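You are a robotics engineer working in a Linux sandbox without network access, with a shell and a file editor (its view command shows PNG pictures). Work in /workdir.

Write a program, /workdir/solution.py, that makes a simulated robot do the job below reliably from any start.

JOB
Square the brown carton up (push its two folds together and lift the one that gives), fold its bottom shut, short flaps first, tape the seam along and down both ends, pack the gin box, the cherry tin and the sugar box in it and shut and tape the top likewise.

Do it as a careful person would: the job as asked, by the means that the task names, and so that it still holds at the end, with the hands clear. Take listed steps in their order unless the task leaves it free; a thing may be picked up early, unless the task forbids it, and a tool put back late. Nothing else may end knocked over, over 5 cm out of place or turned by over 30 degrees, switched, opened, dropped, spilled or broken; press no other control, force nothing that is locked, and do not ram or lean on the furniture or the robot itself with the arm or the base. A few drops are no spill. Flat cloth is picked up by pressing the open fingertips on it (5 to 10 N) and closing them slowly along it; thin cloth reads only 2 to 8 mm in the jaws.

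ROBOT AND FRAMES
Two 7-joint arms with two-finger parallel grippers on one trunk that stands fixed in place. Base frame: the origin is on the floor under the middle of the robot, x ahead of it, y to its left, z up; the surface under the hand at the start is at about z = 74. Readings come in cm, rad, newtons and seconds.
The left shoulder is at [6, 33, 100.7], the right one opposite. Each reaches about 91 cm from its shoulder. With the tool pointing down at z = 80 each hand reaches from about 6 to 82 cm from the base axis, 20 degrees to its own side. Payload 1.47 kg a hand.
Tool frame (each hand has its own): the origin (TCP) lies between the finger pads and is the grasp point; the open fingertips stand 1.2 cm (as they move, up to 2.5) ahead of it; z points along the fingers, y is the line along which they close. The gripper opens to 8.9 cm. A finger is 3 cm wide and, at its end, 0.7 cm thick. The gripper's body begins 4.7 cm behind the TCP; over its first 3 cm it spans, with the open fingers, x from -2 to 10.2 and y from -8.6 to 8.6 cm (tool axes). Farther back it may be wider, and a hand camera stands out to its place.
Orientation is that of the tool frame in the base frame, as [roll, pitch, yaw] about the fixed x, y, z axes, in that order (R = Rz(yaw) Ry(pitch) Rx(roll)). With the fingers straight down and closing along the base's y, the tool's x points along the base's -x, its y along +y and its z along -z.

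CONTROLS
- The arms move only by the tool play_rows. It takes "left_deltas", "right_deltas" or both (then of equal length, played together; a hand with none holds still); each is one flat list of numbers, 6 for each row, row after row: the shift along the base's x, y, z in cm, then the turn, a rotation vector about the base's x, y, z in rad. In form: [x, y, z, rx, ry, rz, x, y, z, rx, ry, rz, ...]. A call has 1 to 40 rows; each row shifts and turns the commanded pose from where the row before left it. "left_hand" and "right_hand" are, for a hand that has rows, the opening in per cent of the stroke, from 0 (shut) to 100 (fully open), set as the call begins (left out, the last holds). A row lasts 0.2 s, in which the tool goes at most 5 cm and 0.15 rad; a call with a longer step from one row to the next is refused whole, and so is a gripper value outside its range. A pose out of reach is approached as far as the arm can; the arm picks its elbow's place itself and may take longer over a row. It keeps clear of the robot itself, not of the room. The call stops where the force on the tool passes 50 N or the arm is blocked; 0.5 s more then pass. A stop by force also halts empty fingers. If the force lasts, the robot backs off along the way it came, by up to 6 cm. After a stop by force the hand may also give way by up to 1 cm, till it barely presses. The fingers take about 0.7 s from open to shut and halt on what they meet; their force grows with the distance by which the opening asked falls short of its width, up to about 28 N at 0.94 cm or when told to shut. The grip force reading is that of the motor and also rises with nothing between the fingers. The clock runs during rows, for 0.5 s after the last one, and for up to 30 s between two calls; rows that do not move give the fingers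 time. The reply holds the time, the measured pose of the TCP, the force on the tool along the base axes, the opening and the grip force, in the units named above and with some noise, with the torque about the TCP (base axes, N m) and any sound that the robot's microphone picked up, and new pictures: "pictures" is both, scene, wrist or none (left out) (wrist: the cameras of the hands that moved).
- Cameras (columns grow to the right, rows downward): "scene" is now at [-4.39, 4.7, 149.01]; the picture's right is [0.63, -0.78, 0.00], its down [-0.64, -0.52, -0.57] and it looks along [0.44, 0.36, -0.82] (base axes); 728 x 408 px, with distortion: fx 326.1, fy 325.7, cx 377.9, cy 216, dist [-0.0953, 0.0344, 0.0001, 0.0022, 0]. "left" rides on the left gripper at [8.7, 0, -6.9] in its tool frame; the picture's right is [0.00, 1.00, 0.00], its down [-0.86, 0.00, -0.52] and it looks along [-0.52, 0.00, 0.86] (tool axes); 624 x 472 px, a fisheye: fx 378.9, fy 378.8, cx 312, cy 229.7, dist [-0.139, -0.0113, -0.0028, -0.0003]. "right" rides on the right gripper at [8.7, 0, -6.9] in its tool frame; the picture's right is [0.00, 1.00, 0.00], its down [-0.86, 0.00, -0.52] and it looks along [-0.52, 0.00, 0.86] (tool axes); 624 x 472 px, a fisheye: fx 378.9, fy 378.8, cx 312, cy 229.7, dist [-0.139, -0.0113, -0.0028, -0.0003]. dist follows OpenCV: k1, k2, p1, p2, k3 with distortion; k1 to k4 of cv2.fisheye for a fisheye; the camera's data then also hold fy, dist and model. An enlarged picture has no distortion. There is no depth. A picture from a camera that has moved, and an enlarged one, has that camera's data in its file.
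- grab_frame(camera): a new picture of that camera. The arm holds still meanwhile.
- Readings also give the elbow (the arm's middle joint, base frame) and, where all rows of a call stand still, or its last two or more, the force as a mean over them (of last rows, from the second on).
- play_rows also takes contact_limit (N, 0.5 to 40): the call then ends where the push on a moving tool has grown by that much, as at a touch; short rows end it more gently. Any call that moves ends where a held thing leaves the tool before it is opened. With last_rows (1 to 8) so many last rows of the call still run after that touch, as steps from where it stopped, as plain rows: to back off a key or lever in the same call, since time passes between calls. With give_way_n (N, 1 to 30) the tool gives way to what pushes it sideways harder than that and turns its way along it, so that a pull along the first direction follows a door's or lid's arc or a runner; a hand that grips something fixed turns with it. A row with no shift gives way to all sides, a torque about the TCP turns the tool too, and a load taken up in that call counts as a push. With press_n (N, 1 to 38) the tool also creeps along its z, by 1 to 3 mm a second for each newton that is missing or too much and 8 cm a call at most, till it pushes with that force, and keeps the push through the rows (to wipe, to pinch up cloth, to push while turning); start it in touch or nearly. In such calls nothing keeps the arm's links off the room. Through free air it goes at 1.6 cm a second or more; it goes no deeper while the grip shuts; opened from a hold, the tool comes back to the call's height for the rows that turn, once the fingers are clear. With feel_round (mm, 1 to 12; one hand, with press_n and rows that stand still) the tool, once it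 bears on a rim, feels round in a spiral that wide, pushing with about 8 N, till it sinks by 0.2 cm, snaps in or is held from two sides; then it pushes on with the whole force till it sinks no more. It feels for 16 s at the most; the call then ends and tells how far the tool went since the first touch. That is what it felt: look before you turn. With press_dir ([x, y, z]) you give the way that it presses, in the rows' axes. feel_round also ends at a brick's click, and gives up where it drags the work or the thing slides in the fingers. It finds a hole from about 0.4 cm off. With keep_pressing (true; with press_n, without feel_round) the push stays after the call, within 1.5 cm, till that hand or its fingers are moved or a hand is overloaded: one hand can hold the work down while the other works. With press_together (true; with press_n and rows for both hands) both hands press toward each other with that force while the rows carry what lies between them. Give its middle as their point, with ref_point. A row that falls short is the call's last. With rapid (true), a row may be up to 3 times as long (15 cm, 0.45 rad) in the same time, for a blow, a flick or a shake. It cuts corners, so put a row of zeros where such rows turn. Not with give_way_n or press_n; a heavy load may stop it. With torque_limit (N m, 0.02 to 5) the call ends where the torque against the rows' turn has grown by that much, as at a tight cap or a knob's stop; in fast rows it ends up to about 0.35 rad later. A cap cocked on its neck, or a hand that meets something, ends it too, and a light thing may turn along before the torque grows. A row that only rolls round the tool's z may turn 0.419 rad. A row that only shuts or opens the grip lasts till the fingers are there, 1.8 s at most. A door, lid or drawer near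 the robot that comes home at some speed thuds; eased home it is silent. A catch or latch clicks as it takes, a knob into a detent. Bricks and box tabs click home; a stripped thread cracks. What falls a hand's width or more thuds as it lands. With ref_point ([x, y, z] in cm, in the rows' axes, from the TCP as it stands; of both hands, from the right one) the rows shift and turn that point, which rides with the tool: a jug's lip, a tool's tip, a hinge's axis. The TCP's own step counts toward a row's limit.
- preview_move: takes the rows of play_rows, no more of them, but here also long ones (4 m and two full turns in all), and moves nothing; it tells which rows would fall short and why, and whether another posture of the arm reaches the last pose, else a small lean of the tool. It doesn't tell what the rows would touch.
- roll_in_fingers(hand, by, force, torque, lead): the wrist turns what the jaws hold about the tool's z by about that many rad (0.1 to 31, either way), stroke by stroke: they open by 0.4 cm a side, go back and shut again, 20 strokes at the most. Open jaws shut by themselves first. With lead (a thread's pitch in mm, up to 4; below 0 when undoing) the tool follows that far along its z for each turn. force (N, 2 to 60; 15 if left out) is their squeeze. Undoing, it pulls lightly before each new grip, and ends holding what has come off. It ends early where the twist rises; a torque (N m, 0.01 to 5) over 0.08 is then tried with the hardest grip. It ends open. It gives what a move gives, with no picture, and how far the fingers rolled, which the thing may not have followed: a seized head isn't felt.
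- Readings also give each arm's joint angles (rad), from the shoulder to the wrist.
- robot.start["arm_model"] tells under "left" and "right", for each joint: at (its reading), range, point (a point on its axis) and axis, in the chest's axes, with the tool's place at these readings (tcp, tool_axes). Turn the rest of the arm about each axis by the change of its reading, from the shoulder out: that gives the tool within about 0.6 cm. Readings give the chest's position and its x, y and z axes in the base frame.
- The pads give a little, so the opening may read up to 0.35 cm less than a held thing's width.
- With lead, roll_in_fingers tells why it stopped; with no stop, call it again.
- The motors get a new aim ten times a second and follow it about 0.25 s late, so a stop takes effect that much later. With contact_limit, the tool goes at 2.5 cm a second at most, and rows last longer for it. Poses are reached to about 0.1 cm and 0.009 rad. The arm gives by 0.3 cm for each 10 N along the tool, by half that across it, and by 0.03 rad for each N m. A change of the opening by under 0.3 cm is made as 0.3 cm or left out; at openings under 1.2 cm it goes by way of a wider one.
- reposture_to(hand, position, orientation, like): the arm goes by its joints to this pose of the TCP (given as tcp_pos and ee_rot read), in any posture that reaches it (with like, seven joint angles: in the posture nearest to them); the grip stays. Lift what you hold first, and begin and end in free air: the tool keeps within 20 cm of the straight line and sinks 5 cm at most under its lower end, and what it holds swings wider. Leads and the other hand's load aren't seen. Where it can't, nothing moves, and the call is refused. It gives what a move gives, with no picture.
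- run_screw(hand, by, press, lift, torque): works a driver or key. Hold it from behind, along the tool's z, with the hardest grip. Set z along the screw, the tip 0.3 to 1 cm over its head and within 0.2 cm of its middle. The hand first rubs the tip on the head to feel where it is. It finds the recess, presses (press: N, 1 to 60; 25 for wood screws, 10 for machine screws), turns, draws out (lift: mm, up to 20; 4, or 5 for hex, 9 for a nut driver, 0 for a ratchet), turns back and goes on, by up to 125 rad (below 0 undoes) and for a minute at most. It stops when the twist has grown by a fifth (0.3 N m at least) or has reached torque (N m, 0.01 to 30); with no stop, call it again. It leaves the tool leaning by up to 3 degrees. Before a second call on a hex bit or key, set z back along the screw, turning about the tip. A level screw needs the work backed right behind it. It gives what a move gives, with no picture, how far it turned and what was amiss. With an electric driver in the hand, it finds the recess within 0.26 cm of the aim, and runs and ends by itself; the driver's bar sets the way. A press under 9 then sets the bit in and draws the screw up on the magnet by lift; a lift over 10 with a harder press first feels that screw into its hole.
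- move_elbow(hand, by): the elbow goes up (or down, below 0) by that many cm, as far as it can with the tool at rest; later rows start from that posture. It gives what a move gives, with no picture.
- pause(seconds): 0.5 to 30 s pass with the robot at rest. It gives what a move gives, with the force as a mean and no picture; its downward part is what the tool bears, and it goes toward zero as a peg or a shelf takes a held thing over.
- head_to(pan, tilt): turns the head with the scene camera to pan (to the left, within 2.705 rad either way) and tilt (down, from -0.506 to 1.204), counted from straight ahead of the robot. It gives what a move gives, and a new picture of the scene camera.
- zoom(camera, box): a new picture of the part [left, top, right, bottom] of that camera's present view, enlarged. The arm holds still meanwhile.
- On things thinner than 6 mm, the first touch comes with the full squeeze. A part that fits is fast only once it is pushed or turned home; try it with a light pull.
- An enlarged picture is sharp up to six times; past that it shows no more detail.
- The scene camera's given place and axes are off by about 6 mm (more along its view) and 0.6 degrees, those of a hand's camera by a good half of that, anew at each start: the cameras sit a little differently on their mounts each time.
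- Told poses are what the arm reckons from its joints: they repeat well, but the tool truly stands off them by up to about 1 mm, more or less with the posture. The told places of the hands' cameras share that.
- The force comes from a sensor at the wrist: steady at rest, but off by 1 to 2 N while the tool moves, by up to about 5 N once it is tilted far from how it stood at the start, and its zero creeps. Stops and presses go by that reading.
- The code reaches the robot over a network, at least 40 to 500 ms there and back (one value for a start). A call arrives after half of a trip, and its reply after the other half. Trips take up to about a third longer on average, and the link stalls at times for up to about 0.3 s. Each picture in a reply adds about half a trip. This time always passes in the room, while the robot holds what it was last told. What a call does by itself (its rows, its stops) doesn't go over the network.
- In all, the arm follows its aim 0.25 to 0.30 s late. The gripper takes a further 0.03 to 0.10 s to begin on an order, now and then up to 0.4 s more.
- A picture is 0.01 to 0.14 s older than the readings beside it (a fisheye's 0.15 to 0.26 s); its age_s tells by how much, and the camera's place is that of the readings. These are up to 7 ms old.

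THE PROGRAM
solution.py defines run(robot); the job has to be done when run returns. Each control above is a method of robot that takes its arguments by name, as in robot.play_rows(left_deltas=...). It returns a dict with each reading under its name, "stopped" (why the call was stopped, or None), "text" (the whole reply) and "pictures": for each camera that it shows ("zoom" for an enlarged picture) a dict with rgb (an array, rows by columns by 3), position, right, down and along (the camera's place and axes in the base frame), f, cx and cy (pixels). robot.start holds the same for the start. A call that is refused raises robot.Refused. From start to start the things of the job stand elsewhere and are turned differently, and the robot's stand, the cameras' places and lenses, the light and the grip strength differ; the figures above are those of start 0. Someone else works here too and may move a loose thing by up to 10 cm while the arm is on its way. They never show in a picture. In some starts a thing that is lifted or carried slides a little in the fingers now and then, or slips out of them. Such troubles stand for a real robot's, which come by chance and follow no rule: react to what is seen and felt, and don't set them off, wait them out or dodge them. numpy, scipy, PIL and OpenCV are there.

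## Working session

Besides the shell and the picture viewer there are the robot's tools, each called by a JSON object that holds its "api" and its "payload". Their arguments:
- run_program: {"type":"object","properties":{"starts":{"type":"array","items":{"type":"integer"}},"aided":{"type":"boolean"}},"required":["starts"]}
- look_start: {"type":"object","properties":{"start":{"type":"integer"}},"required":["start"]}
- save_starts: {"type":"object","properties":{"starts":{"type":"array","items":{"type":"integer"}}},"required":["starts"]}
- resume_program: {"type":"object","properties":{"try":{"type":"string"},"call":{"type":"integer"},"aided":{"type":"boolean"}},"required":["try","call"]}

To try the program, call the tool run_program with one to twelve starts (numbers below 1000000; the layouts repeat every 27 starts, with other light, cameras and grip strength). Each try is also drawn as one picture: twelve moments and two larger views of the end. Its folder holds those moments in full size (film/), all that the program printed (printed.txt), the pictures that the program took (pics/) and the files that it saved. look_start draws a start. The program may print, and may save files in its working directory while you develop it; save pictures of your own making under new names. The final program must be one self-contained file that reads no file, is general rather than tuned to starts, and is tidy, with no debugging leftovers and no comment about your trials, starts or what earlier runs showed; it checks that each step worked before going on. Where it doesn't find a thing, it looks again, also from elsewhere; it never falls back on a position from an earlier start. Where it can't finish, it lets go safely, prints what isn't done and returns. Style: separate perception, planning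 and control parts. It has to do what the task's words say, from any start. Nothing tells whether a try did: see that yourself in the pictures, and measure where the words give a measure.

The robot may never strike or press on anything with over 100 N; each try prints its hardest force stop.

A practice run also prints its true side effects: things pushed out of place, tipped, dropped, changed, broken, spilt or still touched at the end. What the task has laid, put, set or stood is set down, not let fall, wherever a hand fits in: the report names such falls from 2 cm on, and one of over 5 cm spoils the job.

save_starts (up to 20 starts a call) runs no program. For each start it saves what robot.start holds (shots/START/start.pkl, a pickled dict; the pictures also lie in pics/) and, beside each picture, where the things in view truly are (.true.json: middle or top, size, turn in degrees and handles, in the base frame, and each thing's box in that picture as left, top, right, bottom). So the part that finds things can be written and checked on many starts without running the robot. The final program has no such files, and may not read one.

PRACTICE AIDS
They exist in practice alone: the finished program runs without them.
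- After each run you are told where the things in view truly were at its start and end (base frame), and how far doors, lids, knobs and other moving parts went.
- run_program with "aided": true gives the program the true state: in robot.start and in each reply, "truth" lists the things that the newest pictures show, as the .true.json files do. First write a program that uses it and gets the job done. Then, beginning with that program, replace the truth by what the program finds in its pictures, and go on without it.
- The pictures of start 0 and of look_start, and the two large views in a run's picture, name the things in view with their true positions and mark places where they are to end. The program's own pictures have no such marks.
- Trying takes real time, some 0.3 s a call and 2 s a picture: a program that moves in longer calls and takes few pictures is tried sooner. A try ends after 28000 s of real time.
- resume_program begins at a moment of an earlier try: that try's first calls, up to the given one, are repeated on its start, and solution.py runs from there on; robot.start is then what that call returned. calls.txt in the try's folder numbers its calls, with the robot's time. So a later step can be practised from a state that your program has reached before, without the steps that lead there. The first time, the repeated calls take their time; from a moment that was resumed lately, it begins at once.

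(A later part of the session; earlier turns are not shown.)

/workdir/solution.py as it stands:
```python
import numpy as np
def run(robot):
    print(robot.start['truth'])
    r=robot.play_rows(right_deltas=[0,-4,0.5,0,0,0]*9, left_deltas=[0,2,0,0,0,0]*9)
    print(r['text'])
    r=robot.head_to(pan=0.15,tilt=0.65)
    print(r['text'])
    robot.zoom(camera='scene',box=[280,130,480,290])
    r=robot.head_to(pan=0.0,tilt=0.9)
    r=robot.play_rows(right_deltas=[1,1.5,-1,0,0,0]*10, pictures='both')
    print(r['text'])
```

View /workdir/runs/003_start0/film.png

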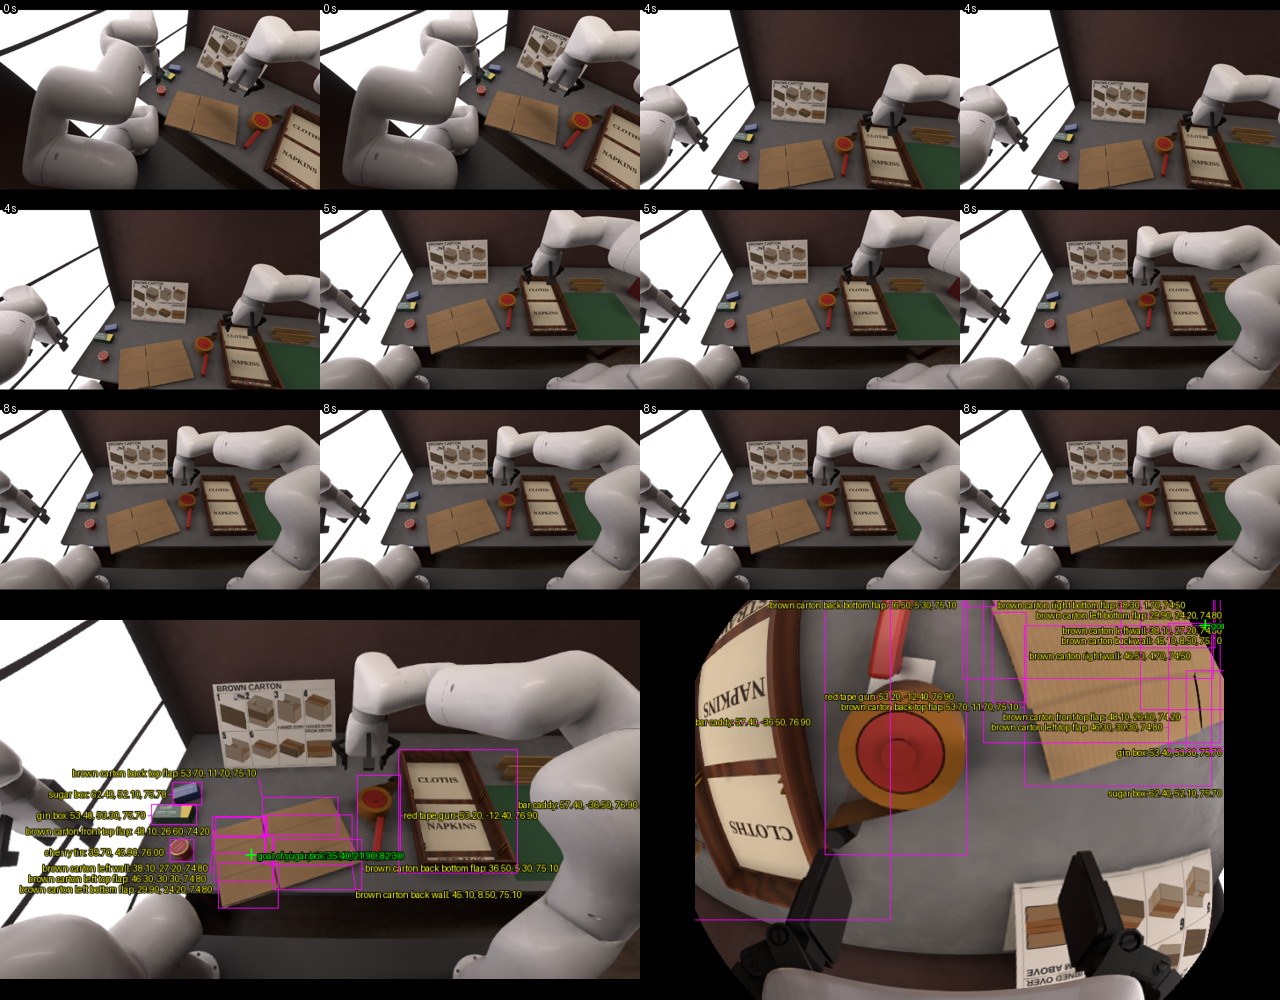

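```bash
cd /workdir; ls -R runs/003_start0; head -c 6000 runs/003_start0/printed.txt; cat runs/003_start0/calls.txt
```

```text
runs/003_start0:
calls.txt
film
film.png
pics
printed.txt
solution.py

runs/003_start0/film:
00_0s.png
01_0s.png
02_4s.png
03_4s.png
04_4s.png
05_5s.png
06_5s.png
07_8s.png
08_8s.png
09_8s.png
10_8s.png
11_8s.png

runs/003_start0/pics:
000_left.json
000_left.png
000_right.json
000_right.png
000_scene.json
000_scene.png
002_scene.json
002_scene.png
003_zoom.json
003_zoom.png
004_scene.json
004_scene.png
005_right.json
005_right.png
005_scene.json
005_scene.png
[{'name': 'brown carton', 'centre': [39.5, 23.5, 74.2], 'size': [24.0, 10.1, 0.4], 'yaw': -70.0, 'tilt': 0, 'foot_top_z': [74.0, 74.3]}, {'name': 'gin box', 'centre': [53.4, 53.3, 75.7], 'size': [12.5, 5.5, 3.4], 'yaw': -89.0, 'tilt': 0, 'foot_top_z': [74.0, 77.4]}, {'name': 'brown carton inside', 'top': [35.4, 21.9, 82.3], 'size': [22.8, 14.8], 'yaw': -70.0}, {'name': 'cherry tin', 'centre': [39.7, 45.9, 76.0], 'size': [5.6, 5.6, 4.0], 'yaw': -32.0, 'tilt': 0, 'foot_top_z': [74.0, 78.0]}, {'name': 'sugar box', 'centre': [62.4, 52.1, 75.7], 'size': [8.5, 5.0, 3.5], 'yaw': -66.0, 'tilt': 0, 'foot_top_z': [74.0, 77.5]}, {'name': 'brown carton back wall', 'centre': [45.1, 8.5, 75.1], 'moves': 'turns', 'axis': [-0.94, -0.35, 0.0], 'pivot': [49.3, -2.8, 74.9], 'now': 178.0, 'shut_open': [90.0, 0.0]}, {'name': 'brown carton back top flap', 'centre': [53.7, 11.7, 75.1], 'handles': [[56.7, 12.8, 75.1]], 'moves': 'turns', 'axis': [-0.35, 0.94, 0.0], 'pivot': [49.9, 10.2, 75.1], 'now': 0.0, 'shut_open': [90.0, 0.0]}, {'name': 'brown carton back bottom flap', 'centre': [36.5, 5.3, 75.1], 'handles': [[34.9, 0.5, 75.1]], 'moves': 'turns', 'axis': [0.35, -0.94, 0.0], 'pivot': [40.4, 6.7, 75.1], 'now': 0.0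, 'shut_open': [90.0, 0.0]}, {'name': 'brown carton left bottom flap', 'centre': [29.9, 24.2, 74.8], 'handles': [[27.8, 20.7, 74.9]], 'moves': 'turns', 'axis': [0.35, -0.94, 0.03], 'pivot': [33.8, 25.6, 74.8], 'now': 0.0, 'shut_open': [90.0, 0.0]}, {'name': 'brown carton left wall', 'centre': [38.1, 27.2, 74.8], 'moves': 'turns', 'axis': [-0.94, -0.35, 0.0], 'pivot': [40.9, 19.7, 74.9], 'now': 2.0, 'shut_open': [90.0, 0.0]}, {'name': 'brown carton front top flap', 'centre': [48.1, 26.6, 74.2], 'handles': [[51.1, 27.8, 74.2]], 'moves': 'turns', 'axis': [0.35, -0.94, 0.0], 'pivot': [44.3, 25.2, 74.2], 'now': 0.0, 'shut_open': [90.0, 0.0]}, {'name': 'brown carton front bottom flap', 'centre': [31.0, 20.3, 74.2], 'handles': [[26.6, 22.8, 74.2]], 'moves': 'turns', 'axis': [-0.35, 0.94, 0.0], 'pivot': [34.8, 21.7, 74.2], 'now': 0.0, 'shut_open': [90.0, 0.0]}, {'name': 'red tape gun', 'centre': [53.2, -12.4, 76.9], 'size': [30.7, 12.5, 5.8], 'yaw': -11.0, 'tilt': 0, 'foot_top_z': [74.0, 79.8], 'handles': [[43.7, -12.4, 76.9]]}, {'name': 'brown carton left top flap', 'centre': [46.3, 30.3, 74.8], 'handles': [[49.4, 31.4, 74.8]], 'moves': 'turns', 'axis': [-0.35, 0.94, -0.03], 'pivot': [42.5, 28.9, 74.8], 'now': 0.0, 'shut_open': [90.0, 0.0]}]
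time_s: 2.3
left_tcp_pos: [27.53, 54.89, 101.42]
left_ee_rot: [3.063, 0.002, 3.141]
left_wrist_force: [-0.8, -0.7, -0.2]
left_ft_torque: [0.03, -0.11, 0.0]
left_gripper_width: 8.6
left_gripper_force: 0.9
left_joint angles: [-0.935, -0.646, 0.141, 2.482, 0.035, 1.243, 2.311]
left_elbow: [-1.41, 21.69, 127.22]
right_tcp_pos: [45.68, -23.02, 105.7]
right_ee_rot: [3.142, 0.004, 3.131]
right_wrist_force: [1.0, -4.1, 1.0]
right_ft_torque: [0.34, 0.1, 0.01]
right_gripper_width: 8.87
right_gripper_force: 0.1
right_joint angles: [0.428, -0.241, -0.157, 2.032, -0.04, 1.346, -2.847]
right_elbow: [4.51, -34.61, 130.41]
left joints allow a turn about the tool's z of: [6.283, -2.094]
right joints allow a turn about the tool's z of: [6.109, -0.175]
chest position: [-0.0, -0.09, 100.73]
chest axes: [[1.0, -0.0003, 0.0001], [0.0003, 1.0, 0.0011], [-0.0001, -0.0011, 1.0]]
head pan, tilt: [0.681, 0.97]
stops so far: 1, the hardest at 65 N
stopped in row 9 (left hand): the force on the tool passed its limit at 65 N (the readings are from after the stop); the commanded pose is now the measured one
time_s: 3.7
left_tcp_pos: [27.52, 54.9, 101.45]
left_ee_rot: [3.077, 0.003, 3.136]
left_wrist_force: [-1.5, -8.1, 3.6]
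left_ft_torque: [0.87, -0.11, 0.09]
left_gripper_width: 8.43
left_gripper_force: 0.0
left_joint angles: [-0.934, -0.639, 0.134, 2.475, 0.04, 1.253, 2.302]
left_elbow: [-1.3, 21.92, 127.32]
right_tcp_pos: [45.61, -22.42, 105.56]
right_ee_rot: [3.138, 0.002, -3.14]
right_wrist_force: [-0.2, -0.2, -0.4]
right_ft_torque: [0.04, -0.02, 0.0]
right_gripper_width: 8.87
right_gripper_force: 0.2
right_joint angles: [0.433, -0.239, -0.152, 2.035, -0.035, 1.34, -2.85]
right_elbow: [4.62, -34.51, 130.42]
chest position: [-0.01, -0.03, 100.7]
chest axes: [[1.0, 0.0, 0.0001], [0.0, 1.0, 0.0003], [-0.0001, -0.0003, 1.0]]
head pan, tilt: [0.15, 0.651]
stops so far: 1, the hardest at 65 N
time_s: 7.7
left_tcp_pos: [27.53, 54.9, 101.44]
left_ee_rot: [3.077, 0.003, 3.135]
left_wrist_force: [-1.3, -8.2, 3.6]
left_ft_torque: [0.86, -0.13, 0.07]
left_gripper_width: 8.43
left_gripper_force: 0.1
left_joint angles: [-0.934, -0.639, 0.134, 2.475, 0.04, 1.253, 2.3]
left_elbow: [-1.3, 21.92, 127.32]
right_tcp_pos: [55.64, -7.37, 95.56]
right_ee_rot: [3.14, 0.0, -3.14]
right_wrist_force: [-0.2, -0.1, 0.1]
right_ft_torque: [0.03, -0.04, 0.0]
right_gripper_width: 8.87
right_gripper_force: 0.0
right_joint angles: [0.517, 0.305, -0.047, 1.684, 0.017, 1.15, -2.677]
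right_elbow: [18.1, -26.39, 127.1]
right joints allow a turn about the tool's z of: [6.283, -0.349]
chest position: [-0.01, -0.03, 100.7]
chest axes: [[1.0, 0.0, 0.0001], [0.0, 1.0, 0.0003], [-0.0001, -0.0003, 1.0]]
head pan, tilt: [0.0, 0.902]
stops so far: 1, the hardest at 65 N
1 2.3 s play_rows
2 3.7 s head_to
3 3.8 s zoom
4 5.1 s head_to
5 7.7 s play_rows
```

View /workdir/runs/003_start0/pics/003_zoom.png

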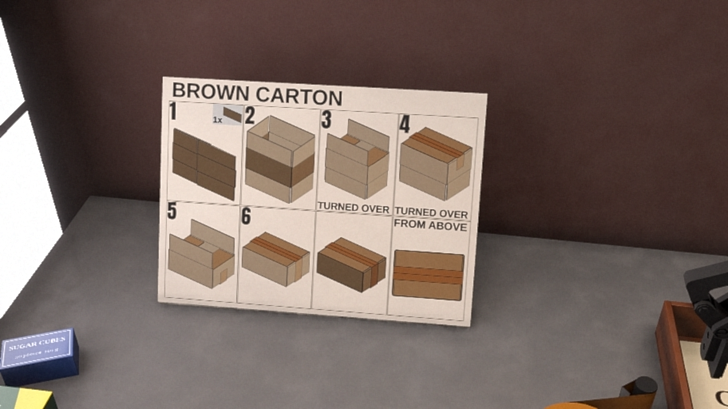

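View /workdir/runs/003_start0/pics/005_right.png

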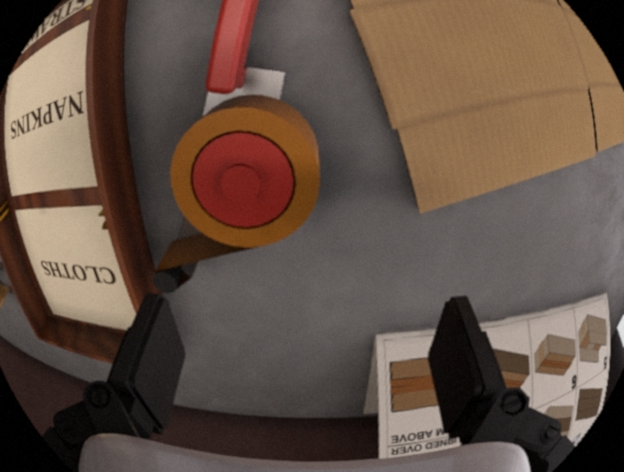

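View /workdir/runs/003_start0/pics/004_scene.png

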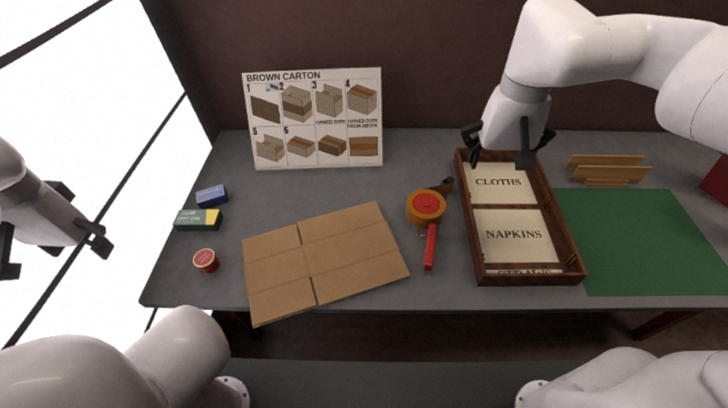

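```bash
cd /workdir; cat > /tmp/m.py <<'E'
import pickle,cv2,numpy as np
for k,rng in enumerate([range(0,9),range(9,18),range(18,27)]):
    ims=[]
    for s in rng:
        d=pickle.load(open(f'shots/{s}/start.pkl','rb'))
        im=d['pictures']['scene']['rgb'][:,:,::-1].copy()
        im=cv2.resize(im,(600,336))
        cv2.putText(im,str(s),(5,25),0,1,(0,255,0),2)
        ims.append(im)
    cv2.imwrite(f'pics/m{k}.png',np.vstack([np.hstack(ims[i*3:i*3+3]) for i in range(3)]))
E
python3 /tmp/m.py
```

```text
(no output)
```

View /workdir/pics/m0.png

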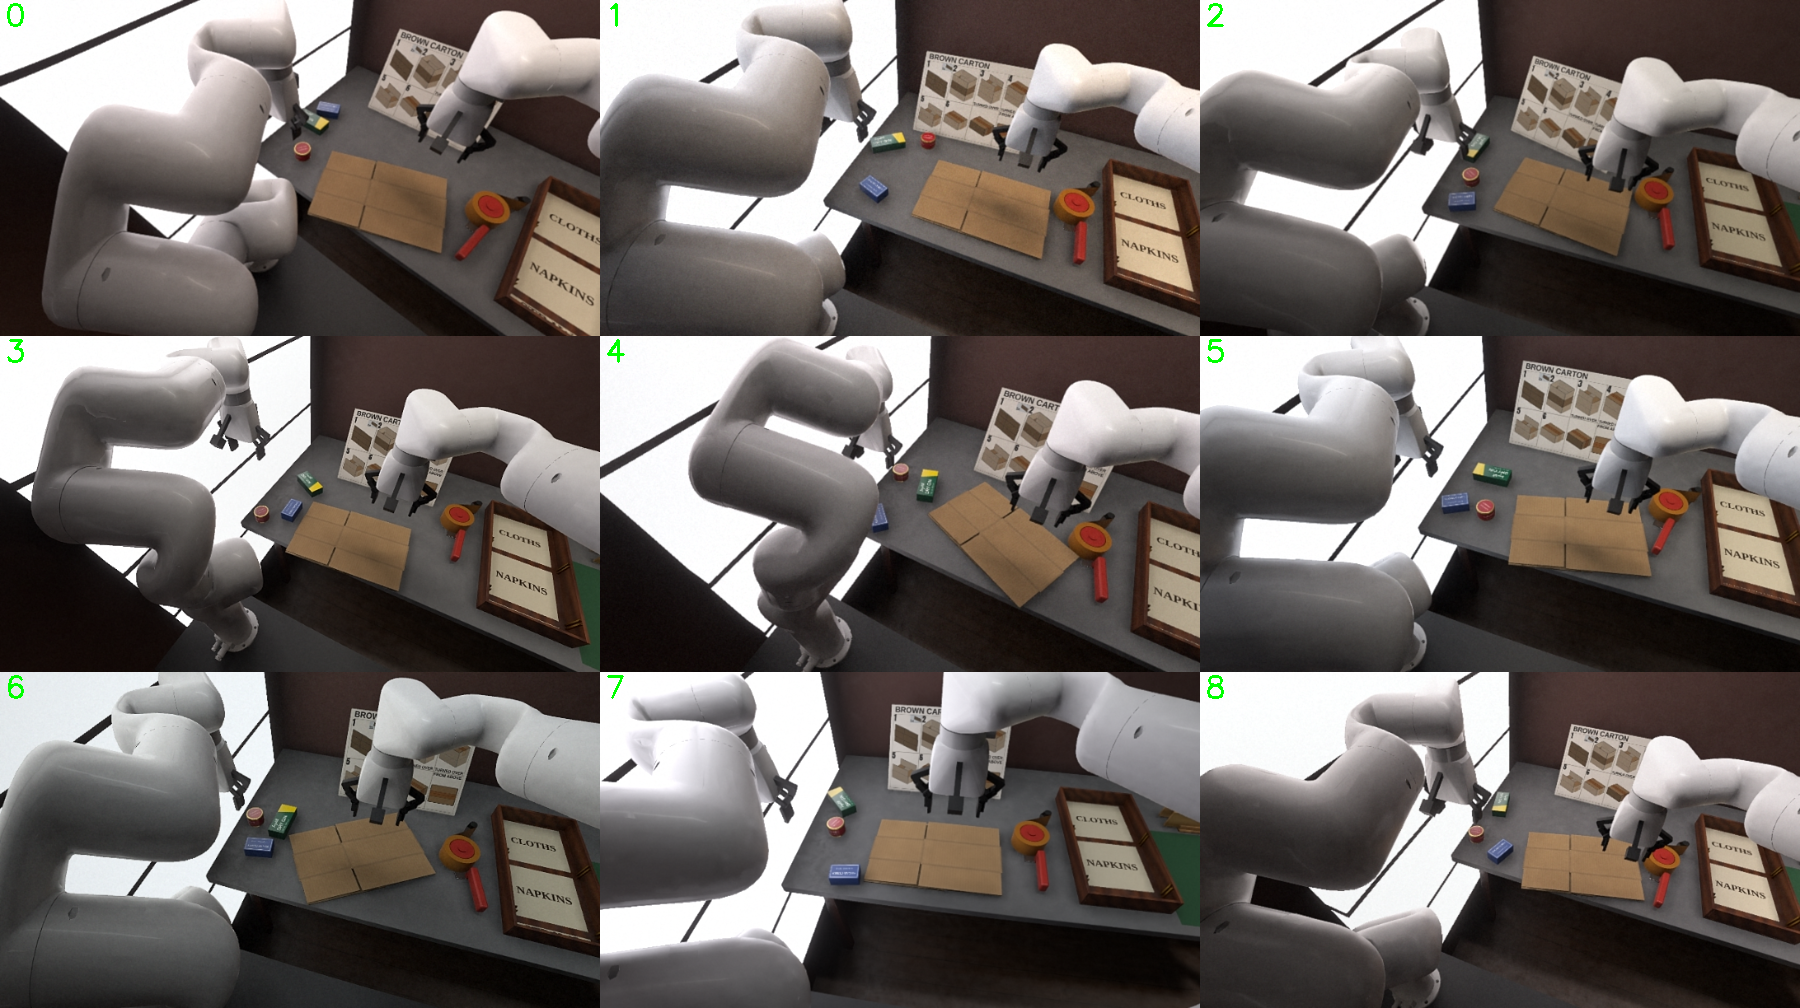

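```bash
mkdir -p /workdir/dev; cd /workdir/dev; cat > lib0.py <<'E'
import numpy as np, cv2, json, pickle
from scipy.spatial.transform import Rotation as Rot
def unit(v):
    v=np.asarray(v,float); return v/np.linalg.norm(v)
def rv(v): return Rot.from_rotvec(np.asarray(v,float)).as_matrix()
def rlog(R): return Rot.from_matrix(R).as_rotvec()
def Rz(a): return rv([0,0,a])
def tool(z,x):
    z=unit(z); x=np.asarray(x,float); x=unit(x-z*(x@z)); return np.column_stack([x,np.cross(z,x),z])
DOWN=tool([0,0,-1],[-1,0,0])
class Bot:
    def __init__(s,robot):
        s.r=robot; s.last=robot.start; s.cmd={}
        for h in('left','right'): s.cmd[h]=s.pose(h)
    def pose(s,h):
        return np.array(s.last[h+'_tcp_pos'],float),Rot.from_euler('xyz',s.last[h+'_ee_rot']).as_matrix()
    def force(s,h): return np.array(s.last[h+'_wrist_force'])
    def rows(s,h,way,step,turn):
        p,R=s.cmd[h]; out=[]
        for q,Q in way:
            q=np.asarray(q,float); Q=R if Q is None else Q
            w=rlog(Q@R.T); n=max(1,int(np.ceil(max(np.linalg.norm(q-p)/step,np.linalg.norm(w)/turn))))
            out+=[np.r_[(q-p)/n,w/n]]*n; p,R=q,Q
        return out
    def play(s,rows,grip={},**kw):
        n=max(len(v) for v in rows.values())
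        rows={h:list(v)+[np.zeros(6)]*(n-len(v)) for h,v in rows.items()}
        pics=kw.pop('pictures',None)
        for i in range(0,n,40):
            a=dict(kw)
            for h,v in rows.items():
                a[h+'_deltas']=[round(float(x),5) for x in np.ravel(v[i:i+40])]
                if h in grip: a[h+'_hand']=grip[h]
            if pics and i+40>=n: a['pictures']=pics
            s.last=s.r.play_rows(**a)
            for h,v in rows.items():
                p,R=s.cmd[h]
                for d in v[i:i+40]: p=p+d[:3]; R=rv(d[3:])@R
                s.cmd[h]=(p,R)
            if s.last['stopped'] or 'commanded pose is now' in s.last['text']:
                print('STOP',s.last['stopped'], s.last['text'].split('\n')[-1])
                for h in rows: s.cmd[h]=s.pose(h)
                return False
        return True
    def go(s,h,p,R=None,grip=None,step=3.,turn=.14,**kw):
        return s.play({h:s.rows(h,[(p,R)],step,turn)},{} if grip is None else {h:grip},**kw)
    def path(s,h,way,grip=None,step=3.,turn=.14,**kw):
        return s.play({h:s.rows(h,way,step,turn)},{} if grip is None else {h:grip},**kw)
    def show(s,tag=''):
        L=s.last
        print(tag,'t',L['time_s'],*[f"| {h[0]} {L[h+'_tcp_pos']} F{L[h+'_wrist_force']} w{L[h+'_gripper_width']}" for h in('left','right')])
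E
cat > e1.py <<'E'
def run(robot):
    b=Bot(robot)
    g=[t for t in robot.start['truth'] if t['name']=='red tape gun'][0]
    c=np.array(g['centre']); print(g)
    def look(target,dirn,dist,xhint):
        # camera looks along dirn at target
        a=unit(dirn); x=np.asarray(xhint,float); u=unit(x-a*(x@a))
        z=0.8556*a+0.5176*u; xx=-0.5176*a+0.8556*u
        R=tool(z,xx); p=np.asarray(target)-a*dist-R@[8.7,0,-6.9]
        b.go('right',p,R); b.play({'right':[np.zeros(6)]*2},pictures='wrist'); b.show()
    b.go('right',[50,-10,100],DOWN)
    look(c+[8,0,0],[0.0,0,-1],24,[-1,0,0])
    robot.zoom(camera='right',box=[150,100,470,340])
    look(c+[-3,0,0],[0.0,0,-1],26,[-1,0,0])
    look(c+[8,0,0],[0.0,0.7,-0.7],26,[-1,0,0])
    robot.zoom(camera='right',box=[190,140,430,320])
    look(c+[8,0,0],[0.0,-0.7,-0.7],26,[-1,0,0])
    robot.zoom(camera='right',box=[190,140,430,320])
    look(c+[8,0,0],[-0.4,0,-1],24,[-1,0,0])
    robot.zoom(camera='right',box=[190,140,430,320])
E
cat lib0.py e1.py > ../solution.py
```

```text
(no output)
```

{"api": "run_program", "payload": {"starts": [0], "aided": true}}

```text
start 0: the program ran to its end; ended at 16 s after 15 calls; force stops 0; side effects: none; picture: runs/004_start0/film.png
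truly, at the start (base frame, cm): brown carton middle [39.5, 23.5, 74.2], turned -70.0 degrees; gin box middle [53.4, 53.3, 75.7], turned -89.0 degrees; brown carton inside top [35.4, 21.9, 82.3], turned -70.0 degrees; cherry tin middle [39.7, 45.9, 76.0], turned -32.0 degrees; sugar box middle [62.4, 52.1, 75.7], turned -66.0 degrees; brown carton back wall middle [45.1, 8.5, 75.1], turned to 178.0 degrees (shut 90.0, open 0.0); brown carton back top flap middle [53.7, 11.7, 75.1], turned to 0.0 degrees (shut 90.0, open 0.0); brown carton back bottom flap middle [36.5, 5.3, 75.1], turned to 0.0 degrees (shut 90.0, open 0.0); brown carton left bottom flap middle [29.9, 24.2, 74.8], turned to 0.0 degrees (shut 90.0, open 0.0); brown carton left wall middle [38.1, 27.2, 74.8], turned to 2.0 degrees (shut 90.0, open 0.0); brown carton front top flap middle [48.1, 26.6, 74.2], turned to 0.0 degrees (shut 90.0, open 0.0); brown carton front bottom flap middle [31.0, 20.3, 74.2], turned to 0.0 degrees (shut 90.0, open 0.0); red tape gun middle [53.2, -12.4, 76.9], turned -11.0 degrees; brown carton left top flap middle [46.3, 30.3, 74.8], turned to 0.0 degrees (shut 90.0, open 0.0)
truly, at the end (base frame, cm): brown carton middle [39.5, 23.5, 74.2], turned -70.0 degrees; gin box middle [53.4, 53.3, 75.7], turned -89.0 degrees; brown carton inside top [35.4, 21.9, 82.3], turned -70.0 degrees; cherry tin middle [39.7, 45.9, 76.0], turned -32.0 degrees; sugar box middle [62.4, 52.1, 75.7], turned -66.0 degrees; red tape gun middle [53.2, -12.4, 76.9], turned -11.0 degrees; brown carton right top flap middle [54.7, 7.8, 74.5], turned to -0.0 degrees (shut 90.0, open 0.0); brown carton right wall middle [46.5, 4.7, 74.5], turned to 2.0 degrees (shut 90.0, open 0.0); bar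 caddy middle [57.4, -36.5, 76.9], turned -90.0 degrees; brown carton back top flap middle [53.7, 11.7, 75.1], turned to 0.0 degrees (shut 90.0, open 0.0); brown carton back wall middle [45.1, 8.5, 75.1], turned to 178.0 degrees (shut 90.0, open 0.0); brown carton right bottom flap middle [38.3, 1.7, 74.5], turned to -0.0 degrees (shut 90.0, open 0.0); brown carton left bottom flap middle [29.9, 24.2, 74.8], turned to 0.0 degrees (shut 90.0, open 0.0); brown carton left wall middle [38.1, 27.2, 74.8], turned to 2.0 degrees (shut 90.0, open 0.0); brown carton back bottom flap middle [36.5, 5.3, 75.1], turned to 0.0 degrees (shut 90.0, open 0.0); brown carton left top flap middle [46.3, 30.3, 74.8], turned to 0.0 degrees (shut 90.0, open 0.0)
truly, parts that move: brown carton back wall turns from 90 (shut) to 0 (open) degrees: 178 at the start, 178 to 178 on the way, 178 at the end; brown carton back top flap turns from 90 (shut) to 0 (open) degrees: 0 at the start, 0 to 0 on the way, 0 at the end; brown carton back bottom flap turns from 90 (shut) to 0 (open) degrees: 0 at the start, 0 to 0 on the way, 0 at the end; brown carton left bottom flap turns from 90 (shut) to 0 (open) degrees: 0 at the start, 0 to 0 on the way, 0 at the end; brown carton left wall turns from 90 (shut) to 0 (open) degrees: 2 at the start, 2 to 2 on the way, 2 at the end; brown carton front top flap turns from 90 (shut) to 0 (open) degrees: 0 at the start, 0 to 0 on the way, 0 at the end; brown carton front bottom flap turns from 90 (shut) to 0 (open) degrees: 0 at the start, 0 to 0 on the way, 0 at the end; brown carton left top flap turns from 90 (shut) to 0 (open) degrees: 0 at the start, 0 to 0 on the way, 0 at the end
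{'name': 'red tape gun', 'centre': [53.2, -12.4, 76.9], 'size': [30.7, 12.5, 5.8], 'yaw': -11.0, 'tilt': 0, 'foot_top_z': [74.0, 79.8], 'handles': [[43.7, -12.4, 76.9]]}
 t 4.6 | l [27.59, 41.1, 101.47] F[0.1, -0.1, 0.2] w8.87 | r [61.93, -11.9, 92.48] F[-0.8, -0.1, -0.4] w8.87
 t 7.3 | l [27.59, 41.1, 101.47] F[0.0, 0.3, 0.2] w8.87 | r [50.93, -11.94, 94.51] F[-1.1, -0.5, -0.4] w8.87
 t 10.3 | l [27.59, 41.09, 101.48] F[-0.1, 0.2, 0.2] w8.87 | r [61.92, -22.99, 89.95] F[-1.6, 0.6, -1.2] w8.87
 t 13.5 | l [27.61, 41.06, 101.48] F[0.2, 0.0, 0.0] w8.87 | r [61.76, -11.04, 89.9] F[-1.1, -0.5, -0.3] w8.87
 t 15.5 | l [27.59, 41.1, 101.47] F[0.2, 0.1, 0.1] w8.87 | r [61.97, -11.94, 89.86] F[-0.9, -0.6, -0.2] w8.87
```

```bash
cd /workdir; cat > dev/mont.py <<'E'
import sys,cv2,numpy as np,glob,os
out=sys.argv[1]; cols=int(sys.argv[2]); w=int(sys.argv[3]); fs=sys.argv[4:]
ims=[]
for f in fs:
    im=cv2.imread(f); im=cv2.resize(im,(w,int(im.shape[0]*w/im.shape[1])),interpolation=cv2.INTER_AREA)
    if os.environ.get('G'): im=(255*(im/255.)**float(os.environ['G'])).astype(np.uint8)
    cv2.putText(im,os.path.basename(f)[:-4],(5,18),0,.55,(0,255,0),1); ims.append(im)
rows=[]
for i in range(0,len(ims),cols):
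    r=ims[i:i+cols]; h=max(x.shape[0] for x in r)
    r=[np.vstack([x,np.zeros((h-x.shape[0],w,3),np.uint8)]) for x in r]
    while len(r)<cols: r.append(np.zeros((h,w,3),np.uint8))
    rows.append(np.hstack(r))
cv2.imwrite(out,np.vstack(rows))
E
ls runs/004_start0/pics; G=0.7 python3 dev/mont.py pics/a.png 3 624 $(ls runs/004_start0/pics/*.png | grep -v 000_)
```

```text
000_left.json
000_left.png
000_right.json
000_right.png
000_scene.json
000_scene.png
003_right.json
003_right.png
004_zoom.json
004_zoom.png
007_right.json
007_right.png
009_right.json
009_right.png
010_zoom.json
010_zoom.png
013_right.json
013_right.png
014_zoom.json
014_zoom.png
016_right.json
016_right.png
017_zoom.json
017_zoom.png
```

View /workdir/pics/a.png

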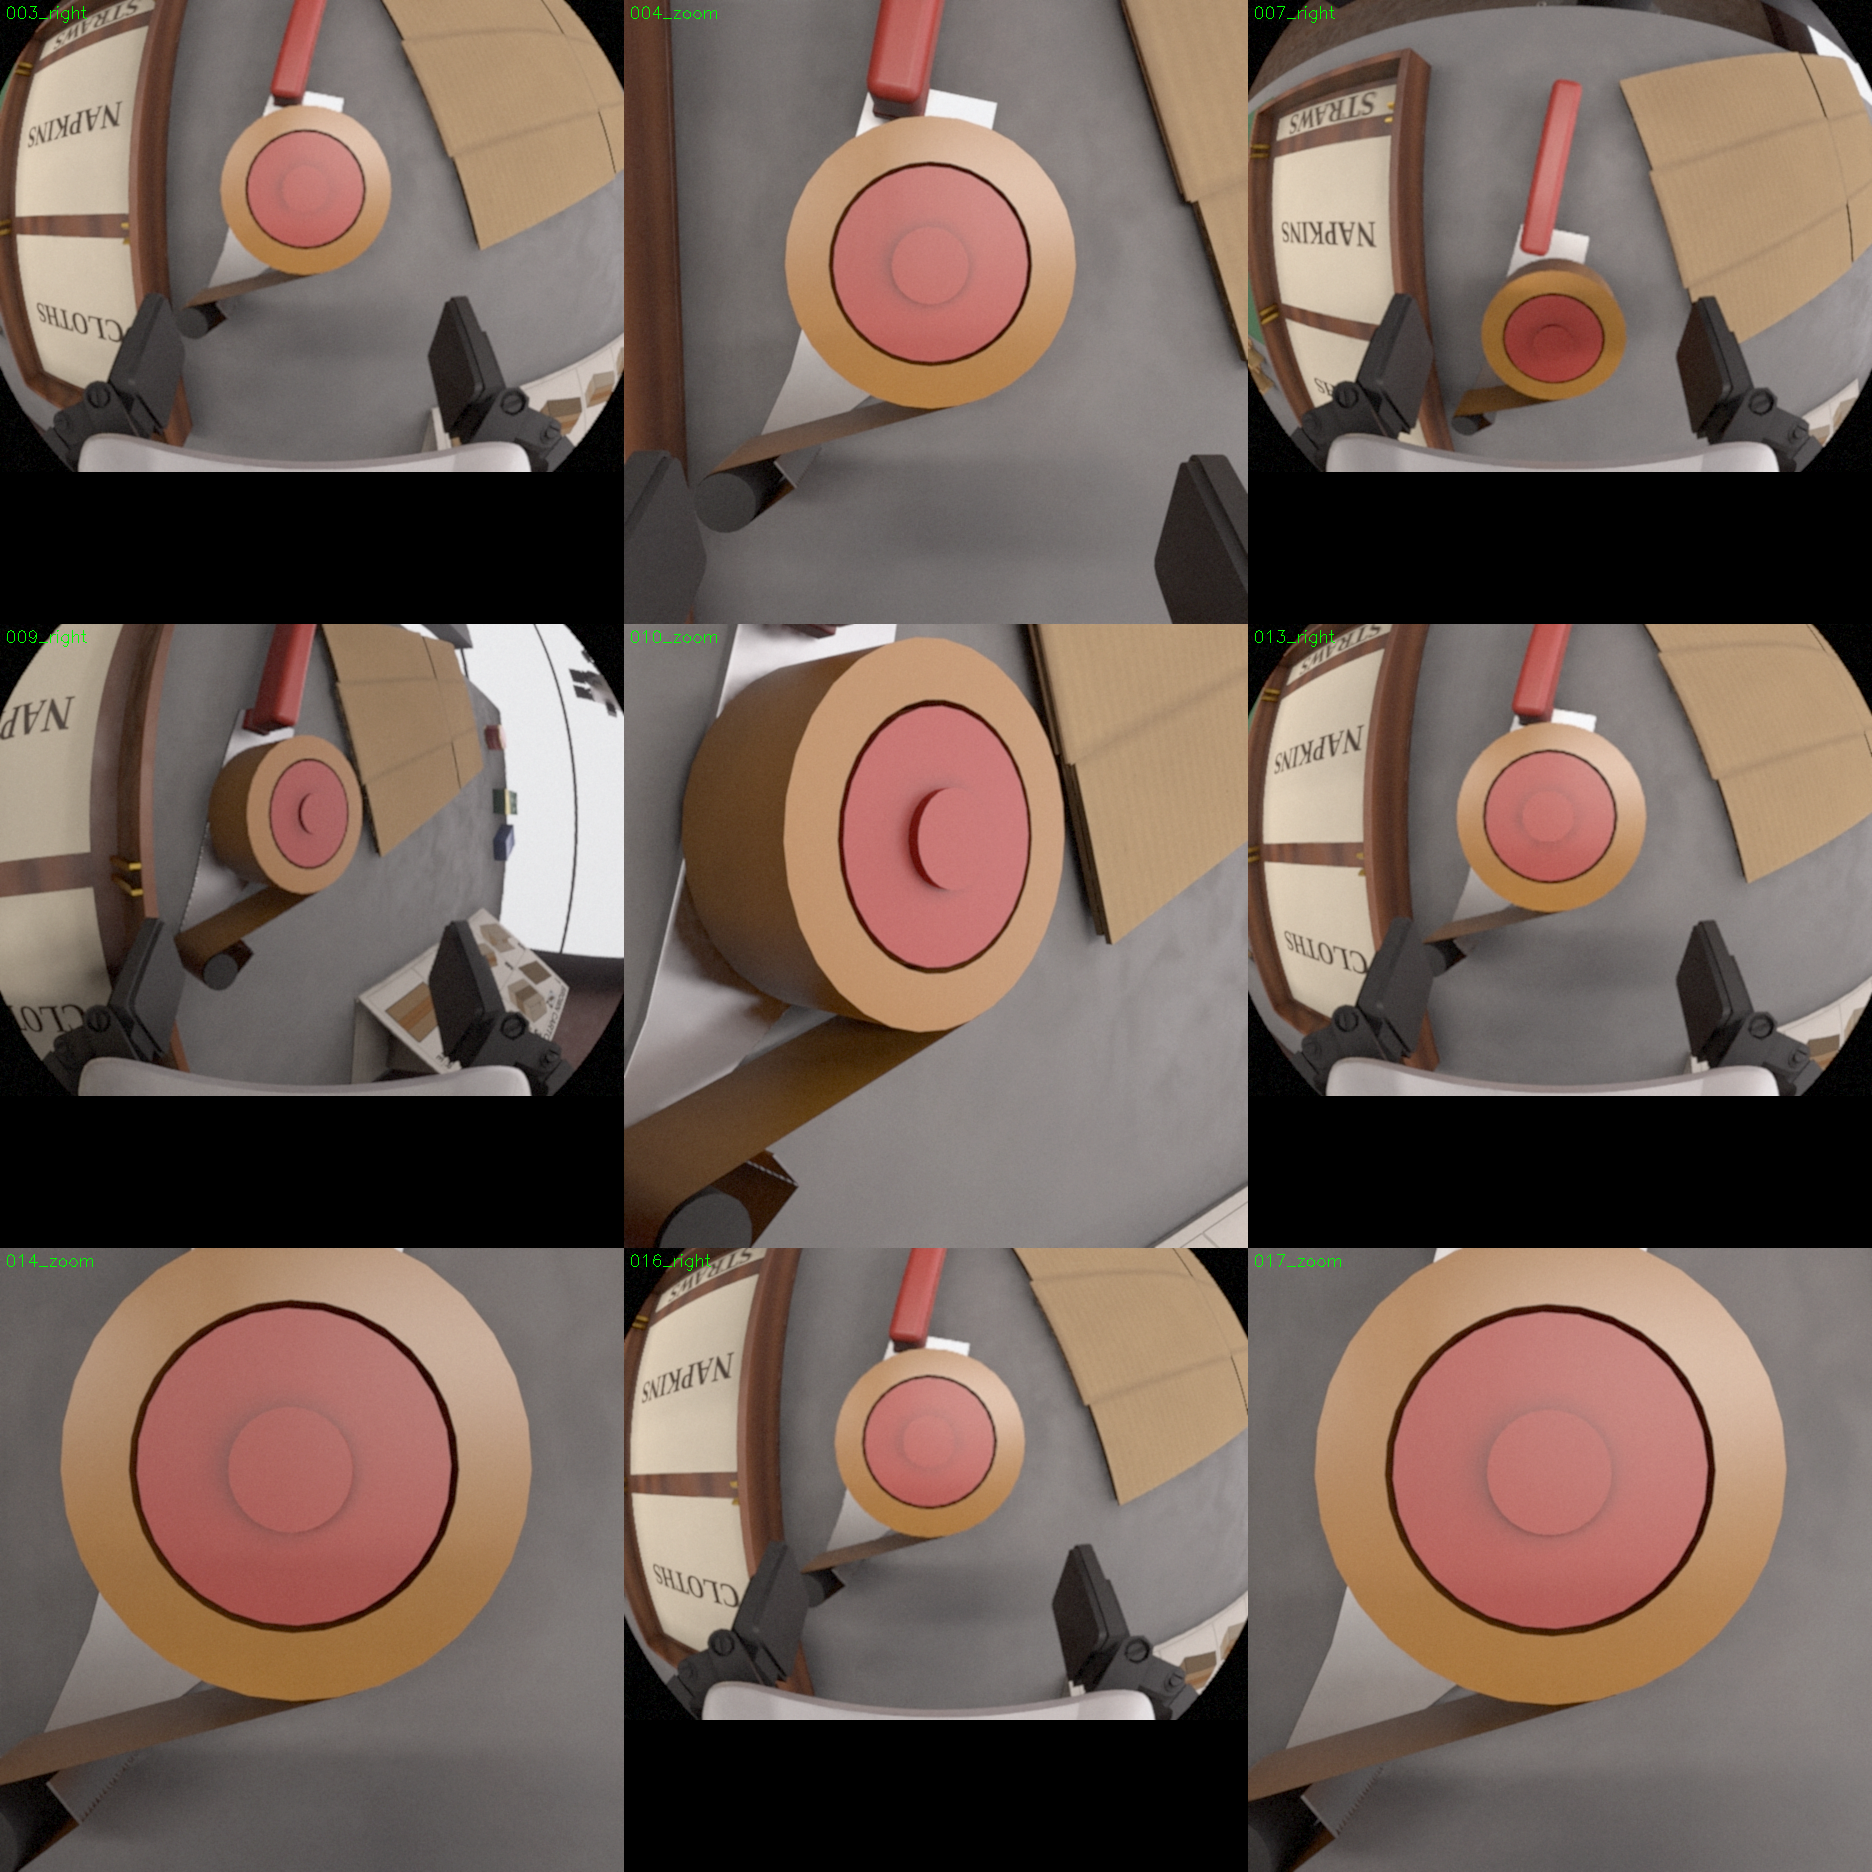

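```bash
cd /workdir/dev; cat >> lib0.py <<'E'
def project(pic,P):
    P=np.atleast_2d(np.asarray(P,float))-pic['position']
    x,y,z=P@pic['right'],P@pic['down'],P@pic['along']
    k=pic.get('dist'); m=pic.get('model')
    if m=='fisheye':
        r=np.hypot(x,y)+1e-12; t=np.arctan2(r,z); d=t*(1+k[0]*t**2+k[1]*t**4+k[2]*t**6+k[3]*t**8)
        u,v=x/r*d,y/r*d
    else:
        u,v=x/z,y/z
        if k is not None:
            r2=u*u+v*v; g=1+k[0]*r2+k[1]*r2**2+k[4]*r2**3
            u,v=u*g+2*k[2]*u*v+k[3]*(r2+2*u*u), v*g+k[2]*(r2+2*v*v)+2*k[3]*u*v
    return np.column_stack([pic['cx']+pic['f']*u,pic['cy']+pic.get('fy',pic['f'])*v])
E
cat > e1.py <<'E'
def run(robot):
    b=Bot(robot)
    tip=np.array([67.5,-18.5,77])
    def look(target,dirn,dist,xhint,w=60):
        a=unit(dirn); x=np.asarray(xhint,float); u=unit(x-a*(x@a))
        z=0.8556*a+0.5176*u; xx=-0.5176*a+0.8556*u
        R=tool(z,xx); p=np.asarray(target)-a*dist-R@[8.7,0,-6.9]
        b.go('right',p,R); b.play({'right':[np.zeros(6)]*2},pictures='wrist'); b.show()
        uv=project(b.last['pictures']['right'],target)[0]
        robot.zoom(camera='right',box=[int(uv[0]-w),int(uv[1]-w),int(uv[0]+w),int(uv[1]+w)])
    b.go('right',[50,-10,100],DOWN)
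    look(tip,[0.0,0,-1],24,[-1,0,0],70)
    look(tip,[0.0,-0.7,-0.7],24,[-.3,1,0],70)
    look(tip,[-0.5,-0.5,-0.7],24,[-.1,1,0],70)
    look(tip,[-0.7,0,-0.7],24,[.3,1,0],70)
    look(tip,[-0.5,0.5,-0.7],24,[.3,1,0],70)
    look(tip+[-15,5,0],[0,0.0,-1],26,[0,1,0],170)
E
cat lib0.py e1.py > ../solution.py
```

```text
(no output)
```

{"api": "run_program", "payload": {"starts": [0]}}

```text
start 0: the program crashed; ended at 21 s after 19 calls; force stops 0; side effects: none; picture: runs/005_start0/film.png
truly, at the start (base frame, cm): brown carton middle [39.5, 23.5, 74.2], turned -70.0 degrees; gin box middle [53.4, 53.3, 75.7], turned -89.0 degrees; brown carton inside top [35.4, 21.9, 82.3], turned -70.0 degrees; cherry tin middle [39.7, 45.9, 76.0], turned -32.0 degrees; sugar box middle [62.4, 52.1, 75.7], turned -66.0 degrees; brown carton back wall middle [45.1, 8.5, 75.1], turned to 178.0 degrees (shut 90.0, open 0.0); brown carton back top flap middle [53.7, 11.7, 75.1], turned to 0.0 degrees (shut 90.0, open 0.0); brown carton back bottom flap middle [36.5, 5.3, 75.1], turned to 0.0 degrees (shut 90.0, open 0.0); brown carton left bottom flap middle [29.9, 24.2, 74.8], turned to 0.0 degrees (shut 90.0, open 0.0); brown carton left wall middle [38.1, 27.2, 74.8], turned to 2.0 degrees (shut 90.0, open 0.0); brown carton front top flap middle [48.1, 26.6, 74.2], turned to 0.0 degrees (shut 90.0, open 0.0); brown carton front bottom flap middle [31.0, 20.3, 74.2], turned to 0.0 degrees (shut 90.0, open 0.0); red tape gun middle [53.2, -12.4, 76.9], turned -11.0 degrees; brown carton left top flap middle [46.3, 30.3, 74.8], turned to 0.0 degrees (shut 90.0, open 0.0)
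truly, at the end (base frame, cm): brown carton middle [39.5, 23.5, 74.2], turned -70.0 degrees; gin box middle [53.4, 53.3, 75.7], turned -89.0 degrees; brown carton inside top [35.4, 21.9, 82.3], turned -70.0 degrees; cherry tin middle [39.7, 45.9, 76.0], turned -32.0 degrees; sugar box middle [62.4, 52.1, 75.7], turned -66.0 degrees; red tape gun middle [53.2, -12.4, 76.9], turned -11.0 degrees; brown carton back bottom flap middle [36.5, 5.3, 75.1], turned to 0.0 degrees (shut 90.0, open 0.0); brown carton back wall middle [45.1, 8.5, 75.1], turned to 178.0 degrees (shut 90.0, open 0.0); brown carton left bottom flap middle [29.9, 24.2, 74.8], turned to 0.0 degrees (shut 90.0, open 0.0); brown carton left wall middle [38.1, 27.2, 74.8], turned to 2.0 degrees (shut 90.0, open 0.0); brown carton left top flap middle [46.3, 30.3, 74.8], turned to 0.0 degrees (shut 90.0, open 0.0); brown carton front bottom flap middle [31.0, 20.3, 74.2], turned to 0.0 degrees (shut 90.0, open 0.0); brown carton back top flap middle [53.7, 11.7, 75.1], turned to 0.0 degrees (shut 90.0, open 0.0); brown carton front top flap middle [48.1, 26.6, 74.2], turned to 0.0 degrees (shut 90.0, open 0.0); bar caddy middle [57.4, -36.5, 76.9], turned -90.0 degrees
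truly, parts that move: brown carton back wall turns from 90 (shut) to 0 (open) degrees: 178 at the start, 178 to 178 on the way, 178 at the end; brown carton back top flap turns from 90 (shut) to 0 (open) degrees: 0 at the start, 0 to 0 on the way, 0 at the end; brown carton back bottom flap turns from 90 (shut) to 0 (open) degrees: 0 at the start, 0 to 0 on the way, 0 at the end; brown carton left bottom flap turns from 90 (shut) to 0 (open) degrees: 0 at the start, 0 to 0 on the way, 0 at the end; brown carton left wall turns from 90 (shut) to 0 (open) degrees: 2 at the start, 2 to 2 on the way, 2 at the end; brown carton front top flap turns from 90 (shut) to 0 (open) degrees: 0 at the start, 0 to 0 on the way, 0 at the end; brown carton front bottom flap turns from 90 (shut) to 0 (open) degrees: 0 at the start, 0 to 0 on the way, 0 at the end; brown carton left top flap turns from 90 (shut) to 0 (open) degrees: 0 at the start, 0 to 0 on the way, 0 at the end
 t 5.0 | l [27.59, 41.1, 101.47] F[0.1, 0.1, 0.3] w8.87 | r [64.27, -15.7, 93.66] F[-0.8, -0.3, -0.3] w8.87
 t 9.1 | l [27.59, 41.09, 101.47] F[0.1, 0.1, 0.0] w8.87 | r [61.84, -8.59, 92.17] F[-0.3, -0.9, -0.1] w8.87
 t 11.1 | l [27.6, 41.08, 101.47] F[-0.1, 0.2, 0.1] w8.87 | r [62.35, -8.93, 92.08] F[-0.2, -1.0, -0.2] w8.87
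 t 13.9 | l [27.61, 41.07, 101.48] F[0.1, -0.2, -0.1] w8.87 | r [63.17, -16.24, 91.33] F[-0.7, -0.4, -0.3] w8.87
 t 17.9 | l [27.61, 41.07, 101.47] F[0.1, -0.1, -0.4] w8.87 | r [59.1, -22.52, 89.7] F[-0.7, 0.5, -0.1] w8.87
 t 21.2 | l [27.61, 41.07, 101.47] F[-0.1, -0.1, -0.3] w8.87 | r [39.18, -11.36, 96.71] F[0.5, 0.2, -0.2] w8.87
Traceback (most recent call last):
  File "solution.py", line 81, in run
    look(tip+[-15,5,0],[0,0.0,-1],26,[0,1,0],170)
    ~~~~^^^^^^^^^^^^^^^^^^^^^^^^^^^^^^^^^^^^^^^^^
  File "solution.py", line 74, in look
    robot.zoom(camera='right',box=[int(uv[0]-w),int(uv[1]-w),int(uv[0]+w),int(uv[1]+w)])
    ~~~~~~~~~~^^^^^^^^^^^^^^^^^^^^^^^^^^^^^^^^^^^^^^^^^^^^^^^^^^^^^^^^^^^^^^^^^^^^^^^^^^
Refused: -7 is not a number from 0 to 472
```

```bash
cd /workdir; d=$(ls -d runs/* | tail -1); G=0.6 python3 dev/mont.py pics/a.png 3 500 $(ls $d/pics/*zoom.png)
```

```text
(no output)
```

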